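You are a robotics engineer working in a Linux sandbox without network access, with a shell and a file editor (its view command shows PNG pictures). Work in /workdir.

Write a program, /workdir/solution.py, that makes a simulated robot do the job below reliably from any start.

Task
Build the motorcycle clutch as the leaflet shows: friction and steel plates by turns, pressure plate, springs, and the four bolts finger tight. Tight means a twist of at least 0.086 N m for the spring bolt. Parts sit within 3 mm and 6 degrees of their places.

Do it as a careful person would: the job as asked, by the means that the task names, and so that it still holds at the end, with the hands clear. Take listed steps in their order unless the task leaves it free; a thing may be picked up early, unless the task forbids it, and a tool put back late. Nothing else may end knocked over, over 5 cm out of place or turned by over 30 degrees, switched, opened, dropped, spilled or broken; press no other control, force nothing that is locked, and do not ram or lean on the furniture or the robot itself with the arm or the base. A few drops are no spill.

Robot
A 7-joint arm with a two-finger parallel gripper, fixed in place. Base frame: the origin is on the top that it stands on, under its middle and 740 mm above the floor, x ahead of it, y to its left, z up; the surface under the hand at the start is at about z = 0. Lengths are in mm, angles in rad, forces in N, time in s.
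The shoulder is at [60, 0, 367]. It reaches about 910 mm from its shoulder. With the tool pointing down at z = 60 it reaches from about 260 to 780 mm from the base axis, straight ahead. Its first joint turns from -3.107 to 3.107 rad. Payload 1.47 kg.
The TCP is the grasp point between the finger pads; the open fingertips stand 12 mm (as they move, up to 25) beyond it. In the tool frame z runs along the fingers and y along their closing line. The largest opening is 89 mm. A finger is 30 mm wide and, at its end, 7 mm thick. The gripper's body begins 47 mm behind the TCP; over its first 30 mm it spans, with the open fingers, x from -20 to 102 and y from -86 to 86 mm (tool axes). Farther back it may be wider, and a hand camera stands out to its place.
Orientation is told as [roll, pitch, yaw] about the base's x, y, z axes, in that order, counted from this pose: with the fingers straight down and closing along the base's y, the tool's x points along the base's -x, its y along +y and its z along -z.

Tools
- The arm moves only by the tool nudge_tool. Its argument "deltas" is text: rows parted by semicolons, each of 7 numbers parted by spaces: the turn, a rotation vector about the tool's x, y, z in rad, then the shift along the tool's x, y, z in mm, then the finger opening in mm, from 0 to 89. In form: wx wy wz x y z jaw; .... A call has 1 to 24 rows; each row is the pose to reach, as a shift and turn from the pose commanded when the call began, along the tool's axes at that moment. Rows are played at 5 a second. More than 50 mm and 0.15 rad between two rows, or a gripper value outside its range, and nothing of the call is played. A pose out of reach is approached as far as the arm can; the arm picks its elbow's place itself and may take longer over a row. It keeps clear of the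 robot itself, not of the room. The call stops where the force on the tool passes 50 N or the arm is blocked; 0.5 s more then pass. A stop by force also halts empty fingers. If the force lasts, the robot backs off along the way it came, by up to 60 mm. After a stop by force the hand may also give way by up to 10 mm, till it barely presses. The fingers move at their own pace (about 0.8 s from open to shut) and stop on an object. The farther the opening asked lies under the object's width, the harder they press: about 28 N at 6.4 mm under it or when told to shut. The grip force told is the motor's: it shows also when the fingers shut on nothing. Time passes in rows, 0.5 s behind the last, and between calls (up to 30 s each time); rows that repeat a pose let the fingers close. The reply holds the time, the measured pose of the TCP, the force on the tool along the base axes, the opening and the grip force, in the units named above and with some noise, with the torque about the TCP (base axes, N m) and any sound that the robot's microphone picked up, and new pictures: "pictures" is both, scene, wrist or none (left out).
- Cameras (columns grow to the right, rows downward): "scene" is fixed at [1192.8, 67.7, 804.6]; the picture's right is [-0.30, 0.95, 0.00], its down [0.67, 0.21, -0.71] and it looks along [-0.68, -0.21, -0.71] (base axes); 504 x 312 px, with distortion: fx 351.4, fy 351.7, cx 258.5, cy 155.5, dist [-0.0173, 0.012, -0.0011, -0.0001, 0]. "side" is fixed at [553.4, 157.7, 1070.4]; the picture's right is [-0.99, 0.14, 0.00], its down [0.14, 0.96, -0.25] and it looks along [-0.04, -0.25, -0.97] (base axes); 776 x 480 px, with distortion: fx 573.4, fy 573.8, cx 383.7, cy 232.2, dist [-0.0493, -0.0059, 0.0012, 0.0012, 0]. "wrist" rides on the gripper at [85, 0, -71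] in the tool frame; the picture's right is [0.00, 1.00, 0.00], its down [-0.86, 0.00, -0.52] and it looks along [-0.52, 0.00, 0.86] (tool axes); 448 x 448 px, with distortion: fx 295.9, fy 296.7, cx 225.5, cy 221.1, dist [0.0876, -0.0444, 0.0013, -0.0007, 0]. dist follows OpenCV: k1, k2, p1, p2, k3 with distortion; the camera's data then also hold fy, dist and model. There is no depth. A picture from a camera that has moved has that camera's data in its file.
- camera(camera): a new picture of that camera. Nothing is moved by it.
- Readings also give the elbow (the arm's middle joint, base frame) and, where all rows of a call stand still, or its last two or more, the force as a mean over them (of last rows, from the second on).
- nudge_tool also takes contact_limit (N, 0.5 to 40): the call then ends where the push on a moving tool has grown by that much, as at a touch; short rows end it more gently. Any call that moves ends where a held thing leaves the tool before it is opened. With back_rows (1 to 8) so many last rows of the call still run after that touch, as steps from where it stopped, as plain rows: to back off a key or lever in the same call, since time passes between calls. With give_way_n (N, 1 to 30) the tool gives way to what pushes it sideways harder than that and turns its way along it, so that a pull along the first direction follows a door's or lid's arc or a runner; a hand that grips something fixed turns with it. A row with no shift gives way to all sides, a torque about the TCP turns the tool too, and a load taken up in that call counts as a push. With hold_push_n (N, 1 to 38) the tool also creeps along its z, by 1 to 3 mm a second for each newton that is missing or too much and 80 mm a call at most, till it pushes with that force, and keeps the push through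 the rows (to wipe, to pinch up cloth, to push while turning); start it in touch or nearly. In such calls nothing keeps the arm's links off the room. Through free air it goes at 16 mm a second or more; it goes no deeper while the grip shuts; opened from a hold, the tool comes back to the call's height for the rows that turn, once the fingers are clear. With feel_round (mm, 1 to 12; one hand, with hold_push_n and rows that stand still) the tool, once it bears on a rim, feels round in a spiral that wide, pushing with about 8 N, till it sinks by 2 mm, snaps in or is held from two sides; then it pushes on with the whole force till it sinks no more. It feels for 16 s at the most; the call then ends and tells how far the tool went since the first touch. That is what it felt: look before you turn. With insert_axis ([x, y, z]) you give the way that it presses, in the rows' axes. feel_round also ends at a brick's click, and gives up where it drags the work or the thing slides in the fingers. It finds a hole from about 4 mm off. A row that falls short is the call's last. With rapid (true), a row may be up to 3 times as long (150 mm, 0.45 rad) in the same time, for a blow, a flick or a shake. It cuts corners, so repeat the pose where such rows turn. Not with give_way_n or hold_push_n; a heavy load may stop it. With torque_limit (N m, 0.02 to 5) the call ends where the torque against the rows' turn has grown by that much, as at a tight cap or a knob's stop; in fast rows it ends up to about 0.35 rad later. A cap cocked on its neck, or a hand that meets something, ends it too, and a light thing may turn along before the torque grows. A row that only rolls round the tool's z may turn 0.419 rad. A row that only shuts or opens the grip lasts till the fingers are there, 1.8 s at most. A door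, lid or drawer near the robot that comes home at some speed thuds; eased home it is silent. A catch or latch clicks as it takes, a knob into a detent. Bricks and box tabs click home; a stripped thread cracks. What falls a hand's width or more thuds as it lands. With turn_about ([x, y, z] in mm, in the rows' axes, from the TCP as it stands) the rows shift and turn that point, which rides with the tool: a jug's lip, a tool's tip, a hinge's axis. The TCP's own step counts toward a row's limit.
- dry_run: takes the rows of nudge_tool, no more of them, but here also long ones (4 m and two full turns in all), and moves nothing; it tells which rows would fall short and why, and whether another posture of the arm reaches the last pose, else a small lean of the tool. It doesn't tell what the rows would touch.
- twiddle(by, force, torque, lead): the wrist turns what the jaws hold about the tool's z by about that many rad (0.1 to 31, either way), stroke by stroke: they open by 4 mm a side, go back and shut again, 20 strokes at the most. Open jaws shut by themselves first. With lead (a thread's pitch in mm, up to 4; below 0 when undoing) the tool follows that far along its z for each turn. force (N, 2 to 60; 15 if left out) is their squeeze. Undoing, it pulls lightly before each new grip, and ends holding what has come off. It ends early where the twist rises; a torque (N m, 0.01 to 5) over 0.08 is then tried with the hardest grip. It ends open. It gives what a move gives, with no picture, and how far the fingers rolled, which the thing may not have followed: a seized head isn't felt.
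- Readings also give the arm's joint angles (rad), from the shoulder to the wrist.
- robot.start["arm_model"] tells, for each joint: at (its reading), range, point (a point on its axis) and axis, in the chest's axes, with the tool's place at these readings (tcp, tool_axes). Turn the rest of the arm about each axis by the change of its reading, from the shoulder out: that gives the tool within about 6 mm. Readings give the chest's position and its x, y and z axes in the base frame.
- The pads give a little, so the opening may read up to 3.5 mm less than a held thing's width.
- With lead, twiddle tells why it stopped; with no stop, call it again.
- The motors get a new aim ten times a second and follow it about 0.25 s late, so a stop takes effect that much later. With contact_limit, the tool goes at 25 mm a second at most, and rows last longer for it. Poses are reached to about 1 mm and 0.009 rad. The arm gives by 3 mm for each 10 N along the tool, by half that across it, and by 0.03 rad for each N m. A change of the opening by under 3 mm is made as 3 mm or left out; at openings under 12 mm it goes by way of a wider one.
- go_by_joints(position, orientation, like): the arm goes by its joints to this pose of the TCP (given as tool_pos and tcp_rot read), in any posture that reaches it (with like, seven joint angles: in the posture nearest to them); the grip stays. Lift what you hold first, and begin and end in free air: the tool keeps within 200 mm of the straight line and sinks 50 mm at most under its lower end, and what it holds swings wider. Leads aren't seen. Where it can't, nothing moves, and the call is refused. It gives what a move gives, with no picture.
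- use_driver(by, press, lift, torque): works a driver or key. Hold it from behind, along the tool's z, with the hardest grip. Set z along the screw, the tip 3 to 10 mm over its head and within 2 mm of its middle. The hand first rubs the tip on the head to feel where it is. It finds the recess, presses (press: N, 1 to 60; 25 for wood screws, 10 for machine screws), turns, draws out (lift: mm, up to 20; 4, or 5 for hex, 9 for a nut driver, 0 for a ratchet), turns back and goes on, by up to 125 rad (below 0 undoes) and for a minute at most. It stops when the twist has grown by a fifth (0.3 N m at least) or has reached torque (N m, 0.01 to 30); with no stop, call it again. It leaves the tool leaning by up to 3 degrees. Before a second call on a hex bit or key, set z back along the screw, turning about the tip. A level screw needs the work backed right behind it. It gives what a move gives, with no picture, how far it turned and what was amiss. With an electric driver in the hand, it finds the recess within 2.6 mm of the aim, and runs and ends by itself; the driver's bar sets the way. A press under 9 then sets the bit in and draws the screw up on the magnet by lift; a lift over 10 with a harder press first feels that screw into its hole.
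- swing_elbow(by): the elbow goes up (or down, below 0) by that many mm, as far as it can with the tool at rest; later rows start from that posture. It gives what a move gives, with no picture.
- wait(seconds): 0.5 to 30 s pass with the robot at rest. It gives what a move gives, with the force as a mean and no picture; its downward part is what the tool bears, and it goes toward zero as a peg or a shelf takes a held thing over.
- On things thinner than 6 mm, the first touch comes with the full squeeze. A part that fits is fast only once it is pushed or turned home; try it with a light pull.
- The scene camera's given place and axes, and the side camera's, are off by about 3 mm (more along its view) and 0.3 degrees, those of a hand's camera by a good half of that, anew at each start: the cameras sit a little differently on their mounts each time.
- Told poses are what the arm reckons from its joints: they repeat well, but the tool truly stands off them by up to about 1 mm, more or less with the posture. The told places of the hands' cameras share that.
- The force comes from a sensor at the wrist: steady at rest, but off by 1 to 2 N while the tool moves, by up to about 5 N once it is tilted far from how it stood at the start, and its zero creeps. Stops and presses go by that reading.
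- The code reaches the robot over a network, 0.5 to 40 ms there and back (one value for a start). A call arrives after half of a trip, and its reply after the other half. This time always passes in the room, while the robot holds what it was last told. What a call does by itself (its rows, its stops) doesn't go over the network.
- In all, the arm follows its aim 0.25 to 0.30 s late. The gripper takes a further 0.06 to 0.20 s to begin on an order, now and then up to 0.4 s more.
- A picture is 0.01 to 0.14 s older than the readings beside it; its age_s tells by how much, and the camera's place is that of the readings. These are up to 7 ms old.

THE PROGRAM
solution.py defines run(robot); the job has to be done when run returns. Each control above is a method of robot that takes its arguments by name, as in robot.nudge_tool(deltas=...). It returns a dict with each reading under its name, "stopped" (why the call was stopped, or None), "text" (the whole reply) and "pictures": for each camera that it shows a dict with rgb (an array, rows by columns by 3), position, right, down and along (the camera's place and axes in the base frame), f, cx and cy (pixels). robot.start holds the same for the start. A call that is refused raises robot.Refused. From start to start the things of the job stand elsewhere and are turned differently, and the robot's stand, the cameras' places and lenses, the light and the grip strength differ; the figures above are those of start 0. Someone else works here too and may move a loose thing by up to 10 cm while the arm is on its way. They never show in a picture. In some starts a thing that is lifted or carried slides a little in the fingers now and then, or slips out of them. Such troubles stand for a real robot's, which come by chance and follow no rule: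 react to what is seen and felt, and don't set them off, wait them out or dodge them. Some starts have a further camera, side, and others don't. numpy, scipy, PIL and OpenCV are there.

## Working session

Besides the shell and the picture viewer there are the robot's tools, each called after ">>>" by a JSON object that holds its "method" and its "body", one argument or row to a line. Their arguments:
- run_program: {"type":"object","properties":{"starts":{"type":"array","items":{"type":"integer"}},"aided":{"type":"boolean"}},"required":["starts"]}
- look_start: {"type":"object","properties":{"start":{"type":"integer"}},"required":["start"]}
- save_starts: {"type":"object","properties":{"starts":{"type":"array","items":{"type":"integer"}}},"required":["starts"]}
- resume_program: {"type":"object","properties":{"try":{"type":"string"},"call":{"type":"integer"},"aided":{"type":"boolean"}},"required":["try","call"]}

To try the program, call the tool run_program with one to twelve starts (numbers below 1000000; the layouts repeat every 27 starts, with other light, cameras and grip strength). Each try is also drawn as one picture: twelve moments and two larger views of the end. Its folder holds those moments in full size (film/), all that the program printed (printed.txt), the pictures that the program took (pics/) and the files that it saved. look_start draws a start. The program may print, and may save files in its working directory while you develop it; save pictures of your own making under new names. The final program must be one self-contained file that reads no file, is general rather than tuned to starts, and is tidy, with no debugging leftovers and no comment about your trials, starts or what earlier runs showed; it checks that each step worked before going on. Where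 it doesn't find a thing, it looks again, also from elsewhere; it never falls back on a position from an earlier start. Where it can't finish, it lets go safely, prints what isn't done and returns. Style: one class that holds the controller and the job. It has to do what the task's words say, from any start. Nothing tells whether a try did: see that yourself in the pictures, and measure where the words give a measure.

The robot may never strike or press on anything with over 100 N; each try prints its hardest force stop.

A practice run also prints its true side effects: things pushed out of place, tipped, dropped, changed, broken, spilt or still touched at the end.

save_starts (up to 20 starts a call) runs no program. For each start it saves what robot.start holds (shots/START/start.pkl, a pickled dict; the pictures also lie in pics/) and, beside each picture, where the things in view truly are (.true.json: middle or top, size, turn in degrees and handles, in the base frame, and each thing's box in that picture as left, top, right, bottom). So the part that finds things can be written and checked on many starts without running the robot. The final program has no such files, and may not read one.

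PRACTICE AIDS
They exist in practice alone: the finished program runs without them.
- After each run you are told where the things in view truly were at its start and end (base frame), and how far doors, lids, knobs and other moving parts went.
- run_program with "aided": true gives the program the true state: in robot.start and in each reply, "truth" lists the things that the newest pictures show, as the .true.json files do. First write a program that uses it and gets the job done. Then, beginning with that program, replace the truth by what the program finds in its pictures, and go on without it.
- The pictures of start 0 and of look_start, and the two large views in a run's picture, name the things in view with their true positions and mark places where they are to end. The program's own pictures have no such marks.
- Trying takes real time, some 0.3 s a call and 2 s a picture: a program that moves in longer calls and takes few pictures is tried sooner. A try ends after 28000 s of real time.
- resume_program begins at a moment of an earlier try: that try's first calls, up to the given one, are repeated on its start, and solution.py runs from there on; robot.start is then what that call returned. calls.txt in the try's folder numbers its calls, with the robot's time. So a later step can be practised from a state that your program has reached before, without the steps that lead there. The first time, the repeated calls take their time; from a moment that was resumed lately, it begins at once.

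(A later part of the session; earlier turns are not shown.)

```bash
cd /workdir; cat src/e_job.py | sed -n 1,420p
```

```text
# ---------------------------------------------------------------- the robot and its job

CRUISE = 135
BALKS = 2  # after so many setbacks with one grip, the part is set down and taken anew
SHELVED = -9  # the quality given to a part that cannot be got at
STEPS = [Record(kind=of_kind, seat=frame(spot)) for of_kind, spot in
         [(RINGS[k % 2], Z * (51 + 2.3 * k)) for k in range(7)] + [(PRESSURE, Z * 75.5)]
         + [(SPRING, post + 86.5 * Z) for post in POSTS] + [(BOLT, post + POST_TOP * Z) for post in POSTS]]
THREAD, TIGHT = 6, 0.086
# For each part: its height over the posts where it would meet them, how much lower it is surely on
# them, the heights at which it may be let go, and how far over its seat it may seem when it is in it.
HEIGHTS = {'friction plate': Record(entry=1.5, release=(74, 92), doubt=3.5),
           'steel plate': Record(entry=1, release=(74, 92), doubt=3.5),
           'pressure plate': Record(entry=4, caught=2, release=(88, 98.6), doubt=3),
           'spring': Record(entry=10.5, caught=5, release=(89, 103), doubt=6),
           'bolt': Record(entry=10.6, caught=2, release=(103.5, 104), doubt=2.5)}
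HOPS = [0 * Z] + [carry(spin(Z * k * 2.4), X) * 0.62 * np.sqrt(k + 1) for k in range(1, 15)]


class Setback(Exception):
    """A step did not work out."""


def without(things, *left_out):
    return [one for one in things if not any(one is other for other in left_out)]


def same_place(part, other):
    """Whether two sightings are too near each other to be of two parts."""
    alike = (part.kind in SMALL) == (other.kind in SMALL)
    return alike and norm((part.pose - other.pose)[:2, 3]) < (12 if part.kind in SMALL else 25)


class ClutchBuilder:
    def __init__(self, robot):
        self.robot, self.arm = robot, make_arm(robot.start)
        self.mount, self.white = np.zeros(6), np.ones(3)  # the wrist camera's misplacement and colour cast
        self.stand = thing(STAND, frame())
        self.basket = self.bench = self.leaflet = self.racks = None
        self.fixed, self.loose, self.fitted, self.todo = [self.stand], [], [], list(STEPS)
        self.ready, self.opening = False, 89
        self.held = self.grip = None  # the held part in the hand's frame; the hand's pose as it took it
        self.pending = None  # the step whose part has been let go but not yet checked
        self.trail = None  # where a search begins
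        self.failed, self.phantoms = [], []  # grasps already tried; sightings that came to nothing
        self.setbacks = self.balks = 0
        self.note(robot.start)

    # ------------------------------------------------------------ moving

    def note(self, reply):
        self.hand = frame(reply['tool_pos'])
        self.hand[:3, :3] = Rotation.from_euler('xyz', reply['tcp_rot']).as_matrix() * [-1, 1, -1]
        self.angles, self.width = np.array(reply['joint angles']), reply['gripper_width']

    def call(self, control, **arguments):
        reply = getattr(self.robot, control)(**arguments)
        self.note(reply)
        if self.held and self.width < 8:
            name, self.trail, self.held = self.held.kind.name, (self.hand @ self.held.pose)[:3, 3], None
            if not self.over_basket(self.trail):
                self.pending = None
            raise Setback(f'the {name} slipped out of the fingers')
        return reply

    def nudge(self, steps, **options):
        rows = ('%.4f %.4f %.4f %.3f %.3f %.3f %.1f' % (*step[3:], *step[:3], self.opening) for step in steps)
        return self.call('nudge_tool', deltas='; '.join(rows), **options)

    def glide(self, goal, pace=30, **options):
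        """Goes straight to a pose at so many mm a row; tells why it stopped short, if it did."""
        step = offset(self.hand, goal)
        rows = min(24, int(max(norm(step[:3]) / pace, norm(step[3:]) / 0.12)) + 1)
        return self.nudge([step * (k + 1) / rows for k in range(rows)], **options)['stopped']

    def move(self, goal, pace=30, **options):
        stopped = self.glide(goal, pace, **options)
        if stopped or norm(offset(self.hand, goal)[:3]) > 5:
            raise Setback(f'a move fell short: {stopped}')

    def settle(self, goal, **options):
        """Takes up the joints' play till the fingertips are right at a pose."""
        for share in (1, 0.6, 0.5, 0.5, 0.5, 0.5):
            error = offset(self.hand @ frame(25 * Z), goal @ frame(25 * Z))
            if norm(error[:2]) < 0.45 and abs(error[2]) < 0.8 and norm(error[3:]) < 0.015:
                return
            if self.glide(moved(self.hand, share * offset(self.hand, goal)), **options):
                return

    def roll(self, angle):
        """Turns the hand about its own axis."""
        rows = int(abs(angle) / 0.4) + 1
        return self.nudge([np.r_[0, 0, 0, 0, 0, angle * (k + 1) / rows] for k in range(rows)])

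    def set_opening(self, opening):
        if opening != self.opening:
            self.opening = opening
            self.nudge([np.zeros(6)] * 4)

    def things(self):
        return self.fixed + self.fitted + self.loose

    def over_basket(self, spot, margin=0):
        return norm((spot - place_of(self.basket))[:2]) < 64 + margin

    def screens(self):
        """What may hide a loose part."""
        return [self.stand, self.basket, self.leaflet] + self.fitted if self.basket else []

    def clearance(self, pose, opening, things, held=None):
        """The hand's least distance from things and the bench, with more asked of its upper parts."""
        points = outline(opening, held)
        margins, points = np.clip(-points[:, 2] / 12, 0, 15), carry(pose, points)
        bench = np.where(margins > 0, points[:, 2] - BOARD, 30)
        return (np.minimum(gaps(points, things), bench) - margins).min()

    def arm_is_clear(self, angles):
        joints = arm_pose(self.arm, angles)[1]
        points = np.vstack([np.linspace(joints[2], joints[4], 7), joints[6]])
        grown = points[:, None] + 60 * np.vstack([np.eye(3), -np.eye(3)])
        return gaps(grown, self.fixed).min() > 0 and grown[..., 2].min() > 30

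    def posture(self, pose):
        angles = arm_angles(self.arm, pose)
        return angles if angles is not None and self.arm_is_clear(angles) else None

    def way_up(self, pose, opening, things, held=None):
        """A pose above everything on the bench with a free straight way from this one, or None.

        What could roll off the bench is lifted away from its edge.
        """
        rise = CRUISE - carry(pose, outline(opening, held))[:, 2].min()
        if rise <= 0:
            return pose
        outward = (pose[:3, 3] - self.arm.points[0]) * [1, 1, 0]
        outward /= norm(outward)
        back = -pose[:3, 2] / max(-pose[2, 2], 0.6)
        ways = [Z, back * [1, 1, 0] + Z, Z + 0.8 * outward, Z - 0.6 * outward]
        if held and held.kind in SMALL and carry(inv(self.bench.pose), pose[:3, 3])[1] > 190:
            ways.insert(0, Z - 0.8 * self.bench.pose[:3, 1])
        enough = min(0.5, self.clearance(pose, opening, things, held) - 0.5)
        for way in ways:
            steps = [frame(way * rise * share) @ pose for share in (0.1, 0.25, 0.45, 0.7, 1)]
            if (all(self.clearance(step, opening, things, held) > enough for step in steps)
                    and self.posture(steps[-1]) is not None):
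                return steps[-1]
        return None

    def inner_ways(self, end):
        """A way to a posture that keeps the held part from swinging out towards the bench's edge, if needed."""
        if not self.held:
            return []
        front = self.bench.pose[:3, 1]
        poses = [arm_pose(self.arm, angles)[0] for angles in np.linspace(self.angles, end, 3)]
        first, middle, last = ((pose @ self.held.pose)[:3, 3] @ front for pose in poses)
        bulge = middle - (first + last) / 2
        stop = self.posture(frame(-front * bulge) @ poses[1]) if bulge > 15 else None
        return [] if stop is None else [Record(cost=-5, stops=[stop, end])]

    def swing(self, goal):
        """Goes by the joints between two poses in free air; a refused way is followed by a high one."""
        end, things, points = self.posture(goal), self.things(), outline(self.width, self.held)
        if end is None:
            raise Setback('a pose is out of reach')

        def room(angles):
            pose = arm_pose(self.arm, angles)[0]
            return min(self.clearance(pose, self.width, things, self.held), carry(pose, points)[:, 2].min() - 75)

        def surcharge(way, _):
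            legs = zip([self.angles] + way.stops, way.stops)
            path = [step for a, b in legs for step in np.linspace(a, b, 15)[1:]]
            least, ends = min(map(room, path)), min(15, room(self.angles), room(end))
            if least < min(ends - 2, 5) or not all(map(self.arm_is_clear, path[2:])):
                return np.inf
            return 2 * max(0, ends - least)

        for choice in (slice(None), slice(-1, None)):
            way = cheapest((self.inner_ways(end) + joint_ways(self.angles, end))[choice], surcharge)
            if way and all(self.take_posture(angles) for angles in way.stops):
                return
        raise Setback('there is no free way')

    def take_posture(self, angles, splits=2):
        """Goes to a posture, in shorter legs if need be; tells whether the arm found a way."""
        pose = arm_pose(self.arm, angles)[0]
        turn = Rotation.from_matrix(pose[:3, :3] * [-1, 1, -1]).as_euler('xyz')
        try:
            stopped = self.call('go_by_joints', position=pose[:3, 3].tolist(), orientation=turn.tolist(),
                                like=angles.tolist())['stopped']
        except self.robot.Refused:
            stops = ((self.angles + angles) / 2, angles)
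            return splits > 0 and all(self.take_posture(stop, splits - 1) for stop in stops)
        if stopped:
            raise Setback(f'a move fell short: {stopped}')
        return True

    def rise(self):
        """Takes the hand up into free air."""
        pose = self.way_up(self.hand, self.width, self.things(), self.held)
        if pose is not self.hand:
            self.move(frame(Z * 100) @ self.hand if pose is None else pose)

    def travel(self, goal):
        """Goes up, over and down to a pose."""
        above = self.way_up(goal, self.width, self.things(), self.held)
        if above is None:
            raise Setback('there is no free way')
        self.rise()
        self.swing(above)
        if above is not goal:
            self.move(goal)

    def awkwardness(self, pose):
        """How far the hand is turned from its easiest way, with its camera on the far side."""
        azimuth = heading(pose[:3, 3] - self.arm.points[0])
        return abs((heading(pose[:3, 1]) - azimuth + 3 * pi / 2) % (2 * pi) - pi)

    # ------------------------------------------------------------ looking

    def look(self):
        reply = self.nudge([np.zeros(6)], pictures='wrist')
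        return make_view(reply['pictures']['wrist'], self.hand, self.width, self.mount, self.white)

    def look_at(self, target, range_, slant, unlike=(), yaws=np.arange(12) * pi / 6):
        """Takes a picture of a spot, slanted by about that much and from a side unlike earlier views."""
        things, options = self.things(), []
        for yaw, lean in product(yaws, (-0.15, 0.1, 0.3, 0.55, 0.7, 0.85, 1.0)):
            pose = view_pose(target, range_, yaw, lean)
            gaze = pose[:3, :3] @ GAZE
            cost = 10 * abs(abs(lean - 0.55) - slant) + norm(offset(self.hand, pose)[3:]) + 2 * abs(lean)
            cost += sum(30 * max(0, 0.75 - norm(gaze + towards(view, target))) for view in unlike)
            options.append(Record(pose=pose, cost=cost))

        def surcharge(option, _):
            eye = Record(pose=option.pose @ frame(CAMERA))
            blind = hidden(eye, target + 14 * np.array([X, -X, Y, -Y]), self.screens()).mean()
            angles = self.posture(option.pose) if self.clearance(option.pose, 89, things) > 4 else None
            if angles is None or self.way_up(option.pose, 89, things) is None:
                return np.inf
            return 25 * blind + arm_strain(angles)

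        option = cheapest(options, surcharge)
        if option is None:
            raise Setback('there is no place to look from')
        self.rise()
        self.set_opening(89)
        self.travel(option.pose)
        return self.look()

    def locate_basket(self):
        """Finds the basket from high above, and with it the boards and racks that surround it."""
        self.glide(frame(Z * max(0, 400 - self.hand[2, 3])) @ self.hand)
        self.call('swing_elbow', by=300)
        for range_, azimuth in product((560, 480), (0, -0.5, 0.5)):
            basket = find_basket(self.look_at(carry(spin(Z * azimuth), X * 520), range_, 0, yaws=[azimuth + pi]))
            if basket and basket.quality > 0.3:
                view = self.look_at(place_of(basket), 520, 0)
                basket = find_basket(view)
                if basket and basket.quality > 0.35:
                    break
        else:
            raise Setback('the basket is not to be seen')
        hub = np.median(sample(view.rgb, project(view, carry(basket.pose, arc(16, 70, 24)[:, :3]))), 0)
        self.white = self.white * hub / hub[1]
        view = self.look()
        self.basket, self.bench = basket, thing(GROUND, find_front(view, basket))
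        self.leaflet = thing(LEAFLET, self.bench.pose @ frame(-120 * Y))
        self.fixed += [basket, self.leaflet, thing(WALL, self.bench.pose)]
        return view

    def locate_leaflet(self):
        """Finds the leaflet, which till then is taken to stand close behind the boards."""
        across = heading(self.bench.pose[:3, 1])
        for out in (-170, -130, -210):
            view = self.look_at(carry(self.bench.pose, out * Y), 520, 0, yaws=[across, across + pi])
            pose = find_leaflet(view, self.bench)
            if pose is not None:
                self.leaflet.pose = pose
                return

    def feel_height(self, azimuth):
        """Touches a post with the shut fingers, which ties what is seen to the fingertips."""
        self.set_opening(0)
        top = carry(self.basket.pose, POSTS[0] + POST_TOP * Z)
        pose = grasp_pose(top, carry(spin(Z * azimuth), -Y), Z, 0 * Z, 0, -8, 0)
        self.travel(pose)
        if not self.glide(frame(-14 * Z) @ pose, 1, contact_limit=1.5):
            raise Setback('the basket is not to be felt')
        self.basket.pose[2, 3] = self.hand[2, 3] - fingertip(0) - POST_TOP
        self.move(frame(35 * Z) @ pose)
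        self.set_opening(89)

    def calibrate_camera(self, first):
        views, spot = [first], place_of(self.basket) + 60 * Z
        azimuth = heading(spot - self.arm.points[0])
        self.feel_height(azimuth)
        for turn, lean, range_ in ((0, 0.5, 260), (0, 0.05, 180), (1.4, 0.1, 195), (2.6, 0, 210),
                                   (-1.4, 0.1, 195), (-2.6, 0, 210)):
            pose = view_pose(spot, range_, azimuth + pi + turn, lean)
            if self.posture(pose) is not None and self.clearance(pose, 89, self.fixed) > 4:
                self.travel(pose)
                views.append(self.look())
        basket, self.mount = calibrate(self.basket, views)
        if basket.quality < 0.58:
            raise Setback('the views of the basket do not agree')
        self.bench.pose = basket.pose @ spin(Z * offset(self.basket.pose, self.bench.pose)[5])
        self.basket.pose = basket.pose
        self.racks = thing(RACKS, self.bench.pose)
        self.fixed.append(self.racks)

    def survey(self):
        """Takes a first look at the plates on the boards and the small parts about their rack."""
        for spot in carry(self.bench.pose, [(-260, 60, 18), (260, 60, 18)]):
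            views = [self.look_at(spot, 400, 0)]
            self.take_stock(find_plates(views, PLATES, spot[2], self.screens()), views, 0.27)
        for spot in carry(self.bench.pose, [(-110, 180, 14), (110, 180, 14)]):
            views = [self.look_at(spot, 300, 0)]
            self.take_stock(find_small(views, SMALL, spot, 260, self.screens()), views, 0.17)

    def take_stock(self, parts, views, least):
        """Adds those of some sighted parts that are really there to the loose ones; gives them."""
        fresh = []
        for part in sorted(parts, key=lambda part: -part.quality):
            if (part.quality > least and not any(same_place(part, other) for other in fresh)
                    and self.can_rest(part, views) and is_borne_out(part, views, self.screens())):
                fresh.append(part)
        self.loose = [known for known in self.loose if not any(same_place(known, part) for part in fresh)] + fresh
        return fresh

    def can_rest(self, part, views):
        """Whether a part can be where it seems: within reach, on something, and not sunk into it."""
        spot, points = place_of(part), carry(part.pose, part.kind.edges[:, :3])
        along, out, _ = carry(inv(self.bench.pose), spot)
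        solid, doubt = [self.bench, *self.screens()], 4 if len(views) > 1 else 9
        rests = solid + [self.racks] + [other for other in self.loose if not same_place(part, other)]
        if abs(along) > 560 or not -260 < out < 290 or distance(spot + 75 * Z, self.stand) < 0:
            return False
        if part.kind is PRESSURE:
            underside = np.vstack([arc(radius, -3, 16)[:, :3] for radius in (10, 22, 34, 46)])
            points = np.vstack([points, carry(part.pose, underside)])
        if part.kind in PLATES:
            sunk = np.mean(gaps(points, without(solid, self.leaflet)) < -3.5)
            return gaps(points, rests).min() < doubt and sunk < 0.1 and distance(spot, self.leaflet) > 10
        if part.kind is BOLT and distance(carry(part.pose, 6 * Z), self.racks) < 0:
            return False
        return gaps(np.array([spot - 6 * Z, spot - 12 * Z]), rests).min() < doubt and gaps(spot[None], solid)[0] > 3.5

    def lacks(self, of_kind):
        at_hand = sum(part.kind is of_kind and part.quality > SHELVED for part in self.loose)
        return at_hand < sum(step.kind is of_kind for step in self.todo)

    def search_for(self, of_kind, least):
        """Looks for a part that is unaccounted for: where it was last, and then ever farther from there."""
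        spots = list(carry(self.bench.pose, [0 * Z, *product((-330, -120, 120, 330), (-60, 60, 190), [0])]))
        others, views = self.screens(), []
        for spot in sorted(spots + [self.trail] * 2, key=lambda spot: norm((spot - self.trail)[:2])):
            heights = [85, 14] if self.over_basket(spot) else [14, 85][:1 + self.over_basket(spot, 90)]
            spot, views = np.r_[spot[:2], heights[0]], views[-1:]
            try:
                for _ in range(2):
                    views = views[-1:] + [self.look_at(spot, 270 if of_kind in SMALL else 350, 0.35, views)]
            except Setback as trouble:
                print(f'A spot is left out of the search: {trouble}.')
                continue
            if of_kind in SMALL:
                finders = [partial(find_small, views, [of_kind], np.r_[spot[:2], z], 190, others) for z in heights]
            else:
                finders = [partial(find_plates, views, PLATES, 14, others)]
                finders += [partial(find_askew, views, of_kind, max(z, 35), others) for z in heights]
            for finder in finders:
                parts = [part for part in finder() if part.kind is of_kind
                         and not any(same_place(part, other) for other in self.loose + self.phantoms)]
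                self.take_stock(parts, views, least)
                if not self.lacks(of_kind):
                    return

    def inspect(self, part, least):
        """Looks closely at a known part, and at small ones round it; None if it is not there."""
        spot, small, others = place_of(part), part.kind in SMALL, self.screens()
        part.quality = SHELVED
        views = [self.look_at(spot, 190 if small else 260, 0.45 if small else 0.2)]
        if small or tilt(part.pose) > 0.06 or spot[2] > 25:
            views.append(self.look_at(spot, 190 if small else 260, 0.45, views))
        if small:
            parts = find_small(views, SMALL, spot, 60, others)
            parts.append(refine(search(part, views, [3, 3, 3, 0.1, 0.1, 0.1], others), views, LYING, others))
        else:
            parts = [refine(search(part, views, [8, 8, 6, 0.1, 0.1, 0.15], others), views, LYING, others)]
        self.loose, self.trail = without(self.loose, part), spot
        found = [other for other in self.take_stock(parts, views, least)
                 if other.kind is part.kind and norm(place_of(other) - spot) < 25]
        if not found:
            self.phantoms.append(part)
        return best_of(found)

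    def urgency(self, part):
        """Parts that are clearly seen, lie askew or lie on others come first; outlying ones come last."""
        x, y, z = place_of(part) - place_of(self.basket)
        return part.quality + tilt(part.pose) / 4 + max(0, z - 22) / 20 - max(0, np.hypot(x, y) - 260) / 200

    def find(self, of_kind):
        """The next loose part of a kind, freshly seen; faint sightings count only when clear ones fail."""
        for least in (0.31, 0.25) if of_kind in SMALL else (0.36, 0.3):
            for _ in range(6):
                if self.lacks(of_kind):
                    self.search_for(of_kind, 0.87 * least)
                known = [part for part in self.loose if part.kind is of_kind]
                if not known:
                    break
                part = self.inspect(max(known, key=self.urgency), least)
                if part:
                    return part
            self.phantoms = []
        self.setbacks += 3
        raise Setback(f'no {of_kind.name} is to be seen')

    # ------------------------------------------------------------ planning
```

```bash
cd /workdir; sed -n 420,830p src/e_job.py
```

```text
    # ------------------------------------------------------------ planning

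    def open_steps(self, of_kind):
        """The steps that a part may serve; the posts that a slanted hand gets at most easily come last."""
        if of_kind in PLATES:
            return self.todo[:1]
        easy = self.bench.pose[:3, 1] + 0.3 * place_of(self.basket) / norm(place_of(self.basket))
        return sorted((step for step in self.todo if step.kind is of_kind),
                      key=lambda step: (self.basket.pose @ step.seat)[:3, 3] @ easy)

    def plan_release(self, held, width, budget=np.inf, least_room=0.8):
        """The step that a held part is to serve, and where the hand lets it go: as low as there is room."""
        of_kind, things, steps = held.kind, self.fixed + self.fitted, self.open_steps(held.kind)
        turns = of_kind.order if of_kind in PLATES else 24
        rises = np.arange(*HEIGHTS[of_kind.name].release, 1.5) - steps[0].seat[2, 3]
        above = POST_TOP + HEIGHTS[of_kind.name].entry - steps[0].seat[2, 3]
        flips = (0, pi) if of_kind is SPRING else (pi * (of_kind in RINGS and held.pose[2, 2] > 0),)
        options = []
        for (rank, step), k, flip in product(enumerate(steps), range(turns), flips):
            seat = step.seat @ spin(Z * 2 * pi * k / turns) @ spin(X * flip)
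            pose = self.basket.pose @ seat @ inv(held.pose)
            cost = 1.5 * self.awkwardness(pose) + 12 * max(0, tilt(pose) - 0.8) + 6 * rank
            if pose[2, 2] < -0.22 and cost < budget:
                options.append(Record(cost=cost, step=step, seat=seat, pose=pose, above=above))

        def surcharge(option, _):
            for rise in rises:
                pose = frame(Z * rise) @ option.pose
                room = min(self.clearance(pose, opening, things) for opening in (width, width + 7))
                if room > least_room:
                    break
            else:
                return np.inf
            angles, option.rise = self.posture(pose), rise
            over = option.over = frame(Z * (above + 22)) @ option.pose
            if (angles is None or self.clearance(over, width, things) < 0.5
                    or self.way_up(over, width, things, held) is None):
                return np.inf
            return arm_strain(angles) + (rise - rises[0]) / 3 + max(0, 2.5 - room) * (4 if of_kind is BOLT else 1)

        return cheapest(options, surcharge)

    def plan_grasp(self, part, for_seat, least_room=0.5):
        """The best way to take a part, either so that it can be seated or only to move it."""
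        things, options = without(self.things(), part), grasps(part)
        if for_seat and part.kind is BOLT:
            options = [option for option in options if option.pose[:3, 2] @ part.pose[:3, 2] < -0.28]
        for option in options:
            repeats = sum(norm(offset(pose, option.pose) / np.repeat([30, 0.5], 3)) < 1 for pose in self.failed)
            option.cost += self.awkwardness(option.pose) + 8 * repeats

        def surcharge(option, budget):
            backs = np.arange(0, option.depth - option.least + 0.1, 0.5)
            tips = np.vstack([outline(opening) for opening in (option.opening, option.width)])
            tips = tips[tips[:, 2] > 12] - backs[:, None, None] * Z
            free = gaps(carry(option.pose, tips), [self.bench]).min(1)
            if free[-1] < 0:
                return np.inf
            back = backs[np.argmax(free >= 0)]
            pose = option.pose = option.pose @ frame(-Z * back)
            option.touch, option.depth = free[0] < 1, option.depth - back
            angles = self.posture(pose)
            if angles is None:
                return np.inf
            room = min(self.clearance(pose @ frame(-Z * out), option.opening, things) for out in (0, 12, 30, 60))
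            cost = back + 1.5 * max(0, 4 - room)
            if room < least_room or cost > budget:
                return np.inf
            held, before = thing(part.kind, inv(pose) @ part.pose), pose @ frame(-Z * 60)
            if (self.posture(before) is None or self.way_up(before, option.opening, things) is None
                    or self.way_up(frame(Z * 16) @ pose, option.width, things, held) is None):
                return np.inf
            cost += arm_strain(angles)
            if not for_seat:
                return cost
            release = self.plan_release(held, option.width, 2 * (budget - cost))
            return cost + release.total / 2 if release else np.inf

        return cheapest(options, surcharge)

    # ------------------------------------------------------------ handling

    def pick(self, part, plan):
        """Closes in on a part by sight, grips it and lifts it."""
        self.failed.append(plan.pose)
        hold, others = inv(plan.pose) @ part.pose, self.screens()
        self.rise()
        self.set_opening(plan.opening)
        self.travel(plan.pose @ frame(-Z * 60))
        for back in (25, 8):
            view = self.look()
            seen = track(part, view, [3, 3, 3, 0, 0, 0], others)
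            if seen.quality < 0.15 and sightings(part, [view], others):
                raise Setback(f'the {part.kind.name} has moved')
            part.pose = seen.pose
            goal = frame((part.pose - plan.pose @ hold)[:3, 3]) @ plan.pose
            self.move(goal @ frame(-Z * back), 15, contact_limit=6)
        self.settle(goal @ frame(-Z * 8))
        self.glide(goal @ frame(Z * 2 * plan.touch), 1.5, contact_limit=2)
        held, self.grip = thing(part.kind, inv(self.hand) @ part.pose), self.hand
        held.pose[1, 3] = hold[1, 3]
        self.set_opening(0)
        if abs(self.width - plan.width) > 3:
            raise Setback(f'the fingers missed the {part.kind.name}')
        crooked = self.width > plan.width + 1.5
        self.held, self.loose, self.balks = held, without(self.loose, part), BALKS * crooked
        self.move(frame(Z * 16) @ self.hand, 8)

    def measure_held(self, view, play=4):
        """Finds the part in the fingers, where it may have slid."""
        part = thing(self.held.kind, view.hand @ self.held.pose)
        seen = track(part, view, [play] * 3 + [0.1 * (part.kind in PLATES)] * 3)
        if part.kind is BOLT:
            seen.pose = as_slid(part.pose, seen.pose, towards(view, place_of(part)))
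        self.held = thing(seen.kind, inv(view.hand) @ seen.pose)
        self.held.quality = seen.quality
        return seen

    def sight_basket(self, view, *others):
        """The basket's pose as it seems from the arm's present posture; a level view tells no depth."""
        pose = refine(self.basket, [view], [1.5, 1.5, 1, 0.001, 0.001, 0.005], self.fitted + list(others)).pose
        return at_range_of(self.basket.pose, pose, view.pose[:3, 2]) if view.pose[2, 2] > -0.5 else pose

    def aim(self, seat, play=4):
        """Sights the held part and the basket in one picture; gives the hand's pose with the part seated."""
        view = self.look()
        part = self.measure_held(view, play)
        return self.sight_basket(view, part) @ seat @ inv(self.held.pose)

    def release(self):
        self.held = None
        self.set_opening(self.width + 7)
        self.move(self.hand @ frame(-Z * 12), 6)
        self.move(frame(Z * 20) @ self.hand, 10)

    def place(self):
        """Brings the held part over its seat, lowers it as far as the fingers can go and lets it go."""
        of_kind = self.held.kind
        self.measure_held(self.look())
        planner = partial(self.plan_release, self.held, self.width)
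        plan = self.balks < BALKS and (planner() or of_kind in SMALL and planner(least_room=-0.7))
        if not plan:
            self.set_down()
            raise Setback(f'the {of_kind.name} has to be taken anew')
        self.pending = Record(step=plan.step, tight=False)
        self.travel(plan.over)
        self.move(frame(Z * (plan.above + 5)) @ self.aim(plan.seat), 10, contact_limit=5)
        goal = self.aim(plan.seat, 1 if of_kind is BOLT else 4)
        if of_kind in RINGS:
            self.move(frame(Z * (plan.rise + 5)) @ goal, 5, contact_limit=4)
            if not self.glide(frame(Z * plan.rise) @ goal, 2, contact_limit=3):
                self.settle(frame(Z * plan.rise) @ goal, contact_limit=3)
        else:
            self.feel_in(goal, plan.above, plan.rise - 2 * (of_kind is BOLT))
        self.release()

    def feel_in(self, goal, above, rise):
        """Lowers the held part onto the posts; where it meets a rim, tries again a little to the side."""
        clear = above + 2
        for hop in HOPS:
            pose = frame(hop) @ goal
            self.settle(frame(Z * clear) @ pose)
            stopped = self.glide(frame(Z * rise) @ pose, 1.5, contact_limit=2.5)
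            height = (self.hand - goal)[2, 3]
            if not stopped or height < above - HEIGHTS[self.held.kind.name].caught:
                return
            clear = max(above + 2, height + 3)
            self.move(frame(Z * (clear - height + 0.5)) @ self.hand)
        raise Setback(f'the {self.held.kind.name} does not go in')

    def set_down(self):
        """Lays the held part on a free place of the boards: a plate flat, a bolt so that it can be seated next."""
        of_kind, things, self.pending = self.held.kind, self.things(), None
        rows, level = ((140, -20), 16) if of_kind in PLATES else ((60,), BOARD)
        axis, options = (self.grip @ self.held.pose)[:3, 2], []
        grip = spin(np.cross(axis * np.sign(axis[2]), Z) * (of_kind in PLATES)) @ self.grip
        pitches = both_ways(0.7, 1.3) if of_kind is BOLT and axis[2] < -0.6 else [0]
        for along, out, k, pitch in product((-340, -260, -185, 185, 260, 340), rows, range(12), pitches):
            pose = spin(Z * k * pi / 6) @ grip @ spin(Y * pitch)
            part = pose @ self.held.pose
            lowest = carry(pose, outline(self.width, self.held))[:, 2].min()
            pose = frame([*(carry(self.bench.pose, [along, out, 0]) - part[:3, 3])[:2], level + 5 - lowest]) @ pose
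            cost = self.awkwardness(pose) + abs(norm(pose[:2, 3]) - 500) / 40 + 30 * abs(pitch)
            if pose[2, 2] < -0.5:
                options.append(Record(pose=pose, cost=cost + 100 * (of_kind is BOLT and part[2, 2] < -0.6)))

        def surcharge(option, _):
            angles, laid = self.posture(option.pose), option.pose @ self.held.pose
            if (angles is None or self.clearance(option.pose, self.width, things, self.held) < 1
                    or self.way_up(option.pose, self.width, things, self.held) is None):
                return np.inf
            crowding = sum(max(0, 130 - norm(place_of(part) - laid[:3, 3])) for part in self.loose)
            cost = arm_strain(angles) + crowding / 4
            if of_kind is not BOLT:
                return cost
            lying = frame([*laid[:2, 3], BOARD + 9.3]) @ leaning(BOLT_LEAN, heading(laid[:3, 2]))
            retake = self.plan_grasp(thing(BOLT, lying), True, least_room=3)
            return cost + (retake.total if retake else 40)

        option = cheapest(options, surcharge)
        if option is None:
            raise Setback(f'there is no place for the {of_kind.name}')
        self.travel(option.pose)
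        self.lay()

    def lay(self, depth=22):
        """Lowers the held part till it touches, and lets it go."""
        self.glide(frame(-Z * depth) @ self.hand, 1.5, contact_limit=2)
        self.loose.append(thing(self.held.kind, self.hand @ self.held.pose))
        self.release()

    def draw_in(self):
        """Shifts an outlying ring, which only a slanted pinch could reach, to where it can be taken squarely."""
        along = (inv(self.bench.pose) @ self.hand @ self.held.pose)[0, 3]
        way = -self.bench.pose[:3, 0] * np.sign(along)
        for span in (155, 125, 95) if abs(along) > 280 else ():
            poses = [frame(way * step) @ self.hand for step in np.linspace(0, span, 8)]
            if (min(self.clearance(pose, self.width, self.things(), self.held) for pose in poses) > 1
                    and self.clearance(frame(-Z * 16) @ poses[-1], self.width + 7, self.loose, self.held) > 5):
                self.move(poses[-1], 15, contact_limit=5)
                self.lay()
                return

    def coax(self, ring):
        """Turns a ring that hangs on the hub or the basket's rim with a fingertip, so that it drops in."""
        askew = (heading((inv(self.basket.pose) @ ring.pose)[:3, 0]) + pi / 8) % (pi / 4) - pi / 8
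        mend = frame([*place_of(self.basket)[:2], 0], -Z * askew) @ frame(-place_of(ring) * [1, 1, 0])
        options = []
        for k, side in product(range(8), (1, -1)):
            way = ring.pose[:3, :3] @ carry(spin(Z * k * pi / 4), X)
            point, closing = place_of(ring) + way * (44 if ring.kind is STEEL else 50), way * [side, side, 0]
            pose = grasp_pose(point, closing / norm(closing), Z, 0 * Z, 0, -8, 0)
            options.append(Record(pose=pose, cost=self.awkwardness(pose) - point[2]))

        def surcharge(option, _):
            room = min(self.clearance(pose, 0, self.fixed) for pose in (option.pose, mend @ option.pose))
            return np.inf if room < 1 or self.posture(option.pose) is None else 0

        option = cheapest(options, surcharge)
        if option is None:
            raise Setback(f'there is no way to reach the {ring.kind.name}')
        self.rise()
        self.set_opening(0)
        self.travel(option.pose)
        self.loose, self.pending = without(self.loose, ring), Record(step=self.todo[0], tight=False)
        if self.glide(frame(-Z * 14) @ option.pose, 1, contact_limit=3):
            self.nudge([np.zeros(6)] * 3, hold_push_n=6)
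            self.glide(mend @ self.hand, 2, hold_push_n=6)
        self.move(frame(Z * 40) @ self.hand, 10)

    def run_down(self, bolt):
        """Turns a bolt that stands in a post down to its seat; gives the hand's pose on its head."""
        way = carry(spin(Z * heading(place_of(bolt) - self.arm.points[0])), -Y)
        pose = grasp_pose(place_of(bolt) + 11 * Z, way, Z, 0 * Z, 0, 7.5, 14)
        self.rise()
        self.set_opening(24)
        self.travel(frame(Z * 25) @ pose)
        pose = self.sight_basket(self.look(), bolt) @ inv(self.basket.pose) @ pose
        lowest = self.basket.pose[2, 3] + POST_TOP + 3.5 + fingertip(14)
        for _ in range(6):
            self.glide(pose @ spin(Z * offset(pose, self.hand)[5]), 3, contact_limit=3)
            reply = self.call('twiddle', by=13, force=15, torque=0.12, lead=1.0)
            self.opening = self.width
            pose[2, 3] = max(lowest, pose[2, 3] - reply['fingers rolled'] / (2 * pi))
            if self.width < 5:
                raise Setback('the fingers lost the bolt')
            if reply['stopped']:
                return pose
        raise Setback('the bolt does not take its thread')

    def tighten(self, bolt):
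        """Runs a bolt down, then turns it on in small steps till the wrist feels a firm twist."""
        pose = self.run_down(bolt)
        self.set_opening(24)
        self.roll(-2 - self.angles[6])
        self.settle(pose @ spin(Z * offset(pose, self.hand)[5]), contact_limit=3)
        rest = self.nudge([np.zeros(6)] * 2)['torque'][2]
        self.set_opening(0)
        twists = [0]
        for reserve in np.linspace(1.7, 1.15, 27):
            twists.append(self.roll(0.18)['torque'][2] - rest)
            if np.mean(twists[-2:]) > reserve * TIGHT:
                self.release()
                return
        self.release()
        raise Setback('the bolt does not get tight')

    # ------------------------------------------------------------ the job

    def sight_fitted(self, step):
        """Where a part that was let go over its seat has come to rest; None if it is not there."""
        seat, others, views = self.basket.pose @ step.seat, self.screens(), []
        play = 0.6 if step.kind in SMALL else 1.5
        slack = np.array([play, play, 4, 0.06, 0.06, pi / step.kind.order * (step.kind is not SPRING)])
        for _ in range(3):
            view = self.look_at(seat[:3, 3], 170 if step.kind in SMALL else 210, 0.5, views)
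            view.pose = self.basket.pose @ inv(self.sight_basket(view)) @ view.pose
            views.append(view)
            guesses = [search(thing(step.kind, frame(Z * rise) @ seat), views, slack, others, 200)
                       for rise in range(0, 29, 7)]
            part = refine(best_of(guesses), views, slack / 2, others)
            if step.kind in PLATES:
                flat = slack * [0.8, 0.8, 0.3, 0, 0, 1]
                flat = refine(search(thing(step.kind, seat), views, flat, others), views, flat / 2, others)
                part = flat if flat.quality > part.quality - 0.05 else part
            sure = len(views) > 1 or self.is_seated(part, step, THREAD * (step.kind is BOLT))
            if sure and part.quality > 0.25 and is_borne_out(part, views, others):
                return part
        return None

    def is_seated(self, part, step, play=0):
        x, y, z = (part.pose - self.basket.pose @ step.seat)[:3, 3]
        level = tilt(part.pose) < (0.2 if part.kind in SMALL else 0.06)
        return level and np.hypot(x, y) < 2.5 and -3 < z < HEIGHTS[part.kind.name].doubt + play

    def prepare(self):
        self.fixed, self.basket, self.mount = [self.stand], None, np.zeros(6)
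        first = self.locate_basket()
        self.locate_leaflet()
        self.calibrate_camera(first)
        self.ready = True
        self.start_afresh()
        self.survey()

    def fetch(self):
        """Takes up the next part."""
        step = self.todo[0]
        part = self.find(step.kind)
        if part.kind in PLATES and self.is_seated(part, step):
            self.loose, self.pending = without(self.loose, part), Record(step=step, tight=False)
            return
        plan = self.plan_grasp(part, True) or self.plan_grasp(part, False)
        if not plan and part.kind in RINGS and self.over_basket(place_of(part), -45):
            self.coax(part)
            return
        plan = plan or self.plan_grasp(part, False, least_room=-2)
        if not plan:
            part.quality, self.setbacks = SHELVED, self.setbacks + 2
            raise Setback(f'there is no way to take the {part.kind.name}')
        self.pick(part, plan)
        if part.kind in RINGS and abs(self.held.pose[1, 2]) > 0.1:
            self.draw_in()

    def finish(self):
        """Makes sure that the part last let go is in its seat, and tightens it if it is a bolt."""
        step = self.pending.step
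        part, seat = self.sight_fitted(step), self.basket.pose @ step.seat
        if step.kind is BOLT and not self.pending.tight and part and self.is_seated(part, step, THREAD):
            self.tighten(thing(BOLT, frame(Z * (part.pose - seat)[2, 3]) @ seat))
            self.pending.tight = True
            return
        self.pending = None
        if not (part and self.is_seated(part, step)):
            self.loose, self.trail = self.loose + [part] * bool(part), seat[:3, 3]
            raise Setback(f'the {step.kind.name} is not in its seat')
        self.fitted.append(thing(step.kind, seat))
        self.todo = without(self.todo, step)
        self.start_afresh()

    def start_afresh(self):
        """Forgets the troubles with the last part."""
        self.failed, self.phantoms, self.setbacks, self.trail = [], [], 0, carry(self.bench.pose, 170 * Y)

    def advance(self):
        if not self.held and self.opening == 0:
            self.set_opening(self.width + 7)
        if not self.ready:
            self.prepare()
        elif self.held:
            self.place()
        elif self.pending:
            self.finish()
        else:
            self.fetch()

    def attempt(self, action):
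        try:
            action()
        except (Setback, self.robot.Refused) as trouble:
            print(f'Setback: {trouble}.')
            self.setbacks, self.balks = self.setbacks + 1, self.balks + 1

    def withdraw(self):
        """Lays down what the hand holds, if need be right below it, and takes the hand clear."""
        if self.held:
            self.attempt(self.set_down)
        if self.held:
            self.attempt(partial(self.lay, self.hand[2, 3]))
        if self.opening == 0:
            self.attempt(self.release)
        self.attempt(self.rise)

    def build(self):
        while self.todo and self.setbacks < 12:
            self.attempt(self.advance)
        self.withdraw()
        if self.todo:
            print('Not fitted:', ', '.join(step.kind.name for step in self.todo))
        else:
            print('The clutch is built.')


def run(robot):
    ClutchBuilder(robot).build()
```

```bash
cd /workdir; cat src/d_plan.py; sed -n 1,40p src/a_geometry.py; cat dev/mock.py
```

```text
# ---------------------------------------------------------------- ways to hold a part

def both_ways(*values):
    return [0, *values, *np.negative(values)]


def grasp(part, cost, point, closing, up, lean, shift, depths, width):
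    """One way to take a part; depths are the least and the best depth of the point in the pads."""
    return Record(cost=cost, least=depths[0], depth=depths[1], width=width, opening=width + 6,
                  pose=grasp_pose(carry(part.pose, point), closing, up, lean, shift, depths[1], width))


def ring_grasps(ring):
    """Pinches of the rim, across a tab or a tooth."""
    radius, width = (52.2, 21) if ring.kind is FRICTION else (47.7, 17)
    up = ring.pose[:3, 2] * np.sign(ring.pose[2, 2])
    leans = list(product(np.arange(-7, 8) / 20, both_ways(0.06, 0.12)))
    if tilt(ring.pose) > 0.15:
        leans += product(both_ways(0.15, 0.3, 0.45), both_ways(0.3, 0.45, 0.6, 0.75, 0.9))
    for k, side, (roll, pitch) in product(range(8), (1, -1), leans):
        way = carry(spin(Z * k * pi / 4), X)
        rise = width / 2 * abs(roll) + 10 * abs(pitch)
        yield grasp(ring, 30 * abs(roll) + 40 * abs(pitch), radius * way, side * ring.pose[:3, :3] @ way, up,
                    [roll, pitch, 0], 0, (rise + 0.5, rise + 4), width)


def boss_grasps(plate):
    """Grips of the pressure plate's boss."""
    for k, pitch in product(range(16), both_ways(0.15, 0.3, 0.45, 0.6, 0.7)):
        shift = -12 * pitch
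        height = 1.5 + (15 - abs(shift)) * np.sin(abs(pitch))
        yield grasp(plate, 10 * abs(pitch), height * Z, plate.pose[:3, :3] @ carry(spin(Z * k * pi / 8), Y),
                    plate.pose[:3, 2], Y * pitch, shift, (-1, 0), 22)


def standing_grasps(part):
    """Grips of a spring's upper coils or a bolt's head."""
    axis = part.pose[:3, 2] * np.sign(part.pose[2, 2])
    top = 11 * Z * np.sign(part.pose[2, 2])
    pitches = both_ways(0.15, 0.3, 0.45) if part.kind is SPRING else both_ways(0.2)
    for k, pitch, shift in product(range(24), pitches, both_ways(6, 11)):
        closing = part.pose[:3, :3] @ carry(spin(Z * k * pi / 12), X)
        cost = 15 * abs(pitch) + abs(shift) / 2
        if part.kind is SPRING:
            yield grasp(part, cost, top, closing, axis, Y * pitch, shift, (5, 10), 17)
        elif k % 2 == 0:
            yield grasp(part, cost + k % 4, top, closing, axis, Y * pitch, shift, (4, 7 - 6 * abs(pitch)), 14)


def lying_grasps(part):
    """Grips across a lying spring's coils, or across the flange of a bolt that lies or is upside down."""
    across = np.cross(part.pose[:3, 2], Z)
    closings = [across, -across] if norm(across) > 0.3 else [carry(spin(Z * k * pi / 4), X) for k in range(8)]
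    point, width = (0 * Z, 17) if part.kind is SPRING else (Z, 19)
    for closing, roll, pitch, shift in product(closings, both_ways(0.2), np.arange(-13, 14) / 10, both_ways(5, 9)):
        yield grasp(part, 2 * abs(pitch) + abs(shift) / 9 + 30 * abs(roll), point,
                    closing / norm(closing), Z, [roll, pitch, 0], shift, (1.5, 6), width)


def end_grasps(spring):
    """Grips of a lying spring by its ends, good only for moving it."""
    for side, pitch, shift in product((1, -1), both_ways(0.2, 0.4), both_ways(4, 8)):
        yield grasp(spring, 8 + 10 * abs(pitch) + abs(shift) / 4, 0 * Z, side * spring.pose[:3, 2], Z,
                    Y * pitch, shift, (1.5, 6), 22)


def grasps(part):
    if part.kind in PLATES:
        return list(ring_grasps(part) if part.kind in RINGS else boss_grasps(part))
    if (abs(part.pose[2, 2]) if part.kind is SPRING else part.pose[2, 2]) > 0.75:
        return list(standing_grasps(part))
    return [*lying_grasps(part), *(end_grasps(part) if part.kind is SPRING else ())]


def cheapest(options, surcharge):
    """The option with the least cost and surcharge; dear ones are not even looked at."""
    best, least = None, np.inf
    for option in sorted(options, key=lambda option: option.cost):
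        if option.cost + 1 > least:
            break
        total = option.cost + surcharge(option, least - option.cost)
        if total < least:
            best, least, option.total = option, total, total
    return best
"""Builds a motorcycle clutch: plates by turns, pressure plate, springs and bolts.

Lengths are in mm and angles in rad. A pose is a 4 x 4 matrix. A thing has a kind and a
pose; its kind gives the edges by which it is seen and the solids that the hand avoids.
"""
from functools import lru_cache, partial
from itertools import product
from types import SimpleNamespace as Record

import cv2
import numpy as np
from numpy import pi
from numpy.linalg import inv, norm
from scipy import fft
from scipy.spatial.transform import Rotation

X, Y, Z = np.eye(3)


# ---------------------------------------------------------------- geometry

def frame(shift=(0, 0, 0), turn=(0, 0, 0)):
    pose = np.eye(4)
    pose[:3, :3] = cv2.Rodrigues(np.array(turn, float))[0]
    pose[:3, 3] = shift
    return pose


def spin(turn):
    return frame(turn=turn)


def carry(pose, points):
    return np.asarray(points, float) @ pose[:3, :3].T + pose[:3, 3]


def offset(start, end):
    """Shift and turn from one pose to another, along the axes of the first."""
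    step = inv(start) @ end
    return np.r_[step[:3, 3], Rotation.from_matrix(step[:3, :3]).as_rotvec()]
exec(open('/workdir/dev/lib.py').read())
import sys,traceback
W=[w for w in pickle.load(open('/workdir/dev/worlds.pkl','rb')) if len(w['parts'])==16]
START=pickle.load(open('/workdir/shots/1/start.pkl','rb'))
def track(part,view,slack,others=()):
    p=thing(part.kind,part.pose); p.quality=.6; return p
class Rb:
    start=START
    class Refused(Exception): pass
M=np.diag([-1,1,1,1.]); MY=np.diag([1,-1,1,1.])
class Mock(ClutchBuilder):
    def __init__(s,seed):
        super().__init__(Rb()); g=s.g=np.random.default_rng(seed); s.msgs=[]; s.expect=0; s.n=0
        uv=np.array([(-510,-117),(-510,-17),(540,133),(-460,-217),(-460,-167),(-410,-217),(-407,-269),(-510,-67),(-540,83)][g.integers(9)],float)
        if g.random()<.4: uv[0]*=-1
        if g.random()<.3: uv+=g.uniform(-20,20,2)
        yaw=np.round((heading(-uv)+g.uniform(-.2,.2))/(pi/4))*pi/4
        s.B=inv(frame([*uv,0],Z*yaw)); s.desc='stand %s'%uv.round()
        a,b,c=(W[g.integers(len(W))] for _ in range(3)); s.L=c['leaflet']
        parts=[p for p in a['parts'] if KINDS[p[0]] in PLATES]+[(k,M@p@MY if m else p) for m in [g.random()<.5] for k,p in b['parts'] if KINDS[k] in SMALL]
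        s.world=[thing(KINDS[k],s.B@p) for k,p in parts]
        for t in s.world:
            t.quality=.5
            if t.kind in SMALL and abs(t.pose[2,2])<.75: t.pose=frame(place_of(t))@spin(Z*g.uniform(0,6.3)*(g.random()<.3))@frame(-place_of(t))@t.pose
        for _ in range(2):
            t=s.world[g.integers(16)]; d=np.r_[g.uniform(-70,70,2),0]; new=thing(t.kind,frame(d)@t.pose); u,v,_z=carry(inv(s.B),place_of(new))
            pts=carry(new.pose,new.kind.edges[:,:3])
            if t.kind in SMALL and v<245 and gaps(pts,without(s.world,t)+[thing(BASKET,s.B),thing(RACKS,s.B)]).min()>3 and abs(gaps(pts,[thing(GROUND,s.B)]).min())<2.5: t.pose=new.pose
        s.valid=all(distance(np.r_[place_of(t)[:2],85],s.stand)>(30 if t.kind is PRESSURE else 18) for t in s.world)
    def call(s,control,**k):
        s.n+=1; stopped=None
        if control=='nudge_tool':
            start=s.hand
            for row in k['deltas'].split(';'):
                r=np.array(row.split(),float); goal=moved(start,np.r_[r[3:6],r[:3]]); q=s.angles.copy()
                for _ in range(30):
                    pose,pts,ax=arm_pose(s.arm,q); e=np.r_[(goal-pose)[:3,3]/300,cv2.Rodrigues(goal[:3,:3]@pose[:3,:3].T)[0].ravel()]
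                    if norm(e)<1e-4: break
                    J=np.c_[np.cross(ax,pose[:3,3]-pts)/300,ax]; q=np.clip(q+np.linalg.solve(J@J.T+1e-3*np.eye(7),J@e),*s.arm.limits)
                s.angles,s.hand=q,(goal if norm(e)<3e-3 else pose)
            s.width=r[6] or s.expect
        if control=='go_by_joints':
            s.angles=np.array(k['like']); s.hand=arm_pose(s.arm,s.angles)[0]
        return dict(stopped='x' if control=='twiddle' else None,torque=[0,0,0],**{'fingers rolled':30})
    def look(s): return Record(pose=s.hand@frame(CAMERA),hand=s.hand)
    def prepare(s):
        s.fixed,s.basket=[s.stand],None
        s.glide(frame(Z*max(0,400-s.hand[2,3]))@s.hand); s.look_at(X*520,560,0,yaws=[pi]); s.look_at(s.B[:3,3],520,0)
        s.basket,s.bench=thing(BASKET,s.B),thing(GROUND,s.B); s.leaflet=thing(LEAFLET,s.B@frame(-120*Y)); s.fixed+=[s.basket,s.leaflet,thing(WALL,s.B)]
        a=heading(s.B[:3,1]); s.look_at(carry(s.B,-170*Y),520,0,yaws=[a,a+pi]); s.leaflet.pose=s.B@s.L
        spot=s.B[:3,3]+60*Z; az=heading(spot-s.arm.points[0]); s.set_opening(0)
        s.travel(grasp_pose(carry(s.B,POSTS[0]+POST_TOP*Z),carry(spin(Z*az),-Y),Z,0*Z,0,-8,0)); s.move(frame(35*Z)@s.hand); s.set_opening(89); k=0
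        for turn,lean,range_ in ((0,0.5,260),(0,0.05,180),(1.4,0.1,195),(2.6,0,210),(-1.4,0.1,195),(-2.6,0,210)):
            pose=view_pose(spot,range_,az+pi+turn,lean)
            if s.posture(pose) is not None and s.clearance(pose,89,s.fixed)>4: s.travel(pose); k+=1
        if k<4: s.msgs.append('only %d calibration views'%k)
        s.racks=thing(RACKS,s.B); s.fixed.append(s.racks); s.ready=True; s.start_afresh()
        for spot in carry(s.B,[(-260,60,18),(260,60,18)]): s.look_at(spot,400,0)
        for spot in carry(s.B,[(-110,180,14),(110,180,14)]): s.look_at(spot,300,0)
        s.loose=list(s.world)
    def search_for(s,k,least): pass
    def inspect(s,part,least):
        spot,small=place_of(part),part.kind in SMALL; part.quality=SHELVED; s.cur=part
        views=[s.look_at(spot,190 if small else 260,.45 if small else .2)]
        if small or tilt(part.pose)>.06 or spot[2]>25: s.look_at(spot,190 if small else 260,.45,views)
        part.quality=.5; return part
    def pick(s,part,plan):
        s.expect=plan.width; super().pick(part,plan)
    def measure_held(s,view,play=4): return thing(s.held.kind,s.hand@s.held.pose)
    def sight_basket(s,view,*o): return s.basket.pose
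    def lay(s,depth=22):
        p=s.hand@s.held.pose; k=s.held.kind
        if k is BOLT: p=frame([*p[:2,3],BOARD+9.3])@leaning(BOLT_LEAN,heading(p[:3,2]))
        elif k is SPRING: p=frame([*p[:2,3],BOARD+10.5]) if abs(p[2,2])>.85 else frame([*p[:2,3],BOARD+8.1])@leaning(pi/2,heading(p[:3,2]))
        else: p=frame([*p[:2,3],19 if k in RINGS else 25],Z*heading(p[:3,0]))
        s.glide(frame(-Z*5)@s.hand); s.loose.append(thing(k,p)); s.release()
    def sight_fitted(s,step):
        seat=s.basket.pose@step.seat; s.look_at(seat[:3,3],170 if step.kind in SMALL else 210,.5)
        return thing(step.kind,frame(Z*6*(step.kind is BOLT and not s.pending.tight))@seat)
    def tighten(s,bolt): s.run_down(bolt); s.set_opening(24); s.release()
    def attempt(s,action):
        try: action()
        except (Setback,Rb.Refused) as t:
            tb=[f.name for f in traceback.extract_tb(t.__traceback__)][1:]; c=getattr(s,'cur',None)
            s.msgs.append('%d %s [%s] %s'%(len(s.fitted),t,'>'.join(tb[1:]),c and F(inv(s.B)@c.pose))); s.setbacks+=1; s.balks+=1
print_=print
if __name__=='__main__' and len(sys.argv)>2:
    def print(*a): pass
    for seed in range(int(sys.argv[1]),int(sys.argv[2])):
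        t=time.time(); b=Mock(seed)
        if not b.valid: continue
        try: b.build()
        except Exception: b.msgs.append('CRASH '+traceback.format_exc()[-600:])
        out=[m for i,m in enumerate(b.msgs) if m not in b.msgs[:i]]
        print_(seed,b.desc,'OK' if not b.todo else 'FAILED',len(b.fitted),'%ds'%(time.time()-t),*['\n     '+m for m in out],flush=True)
```

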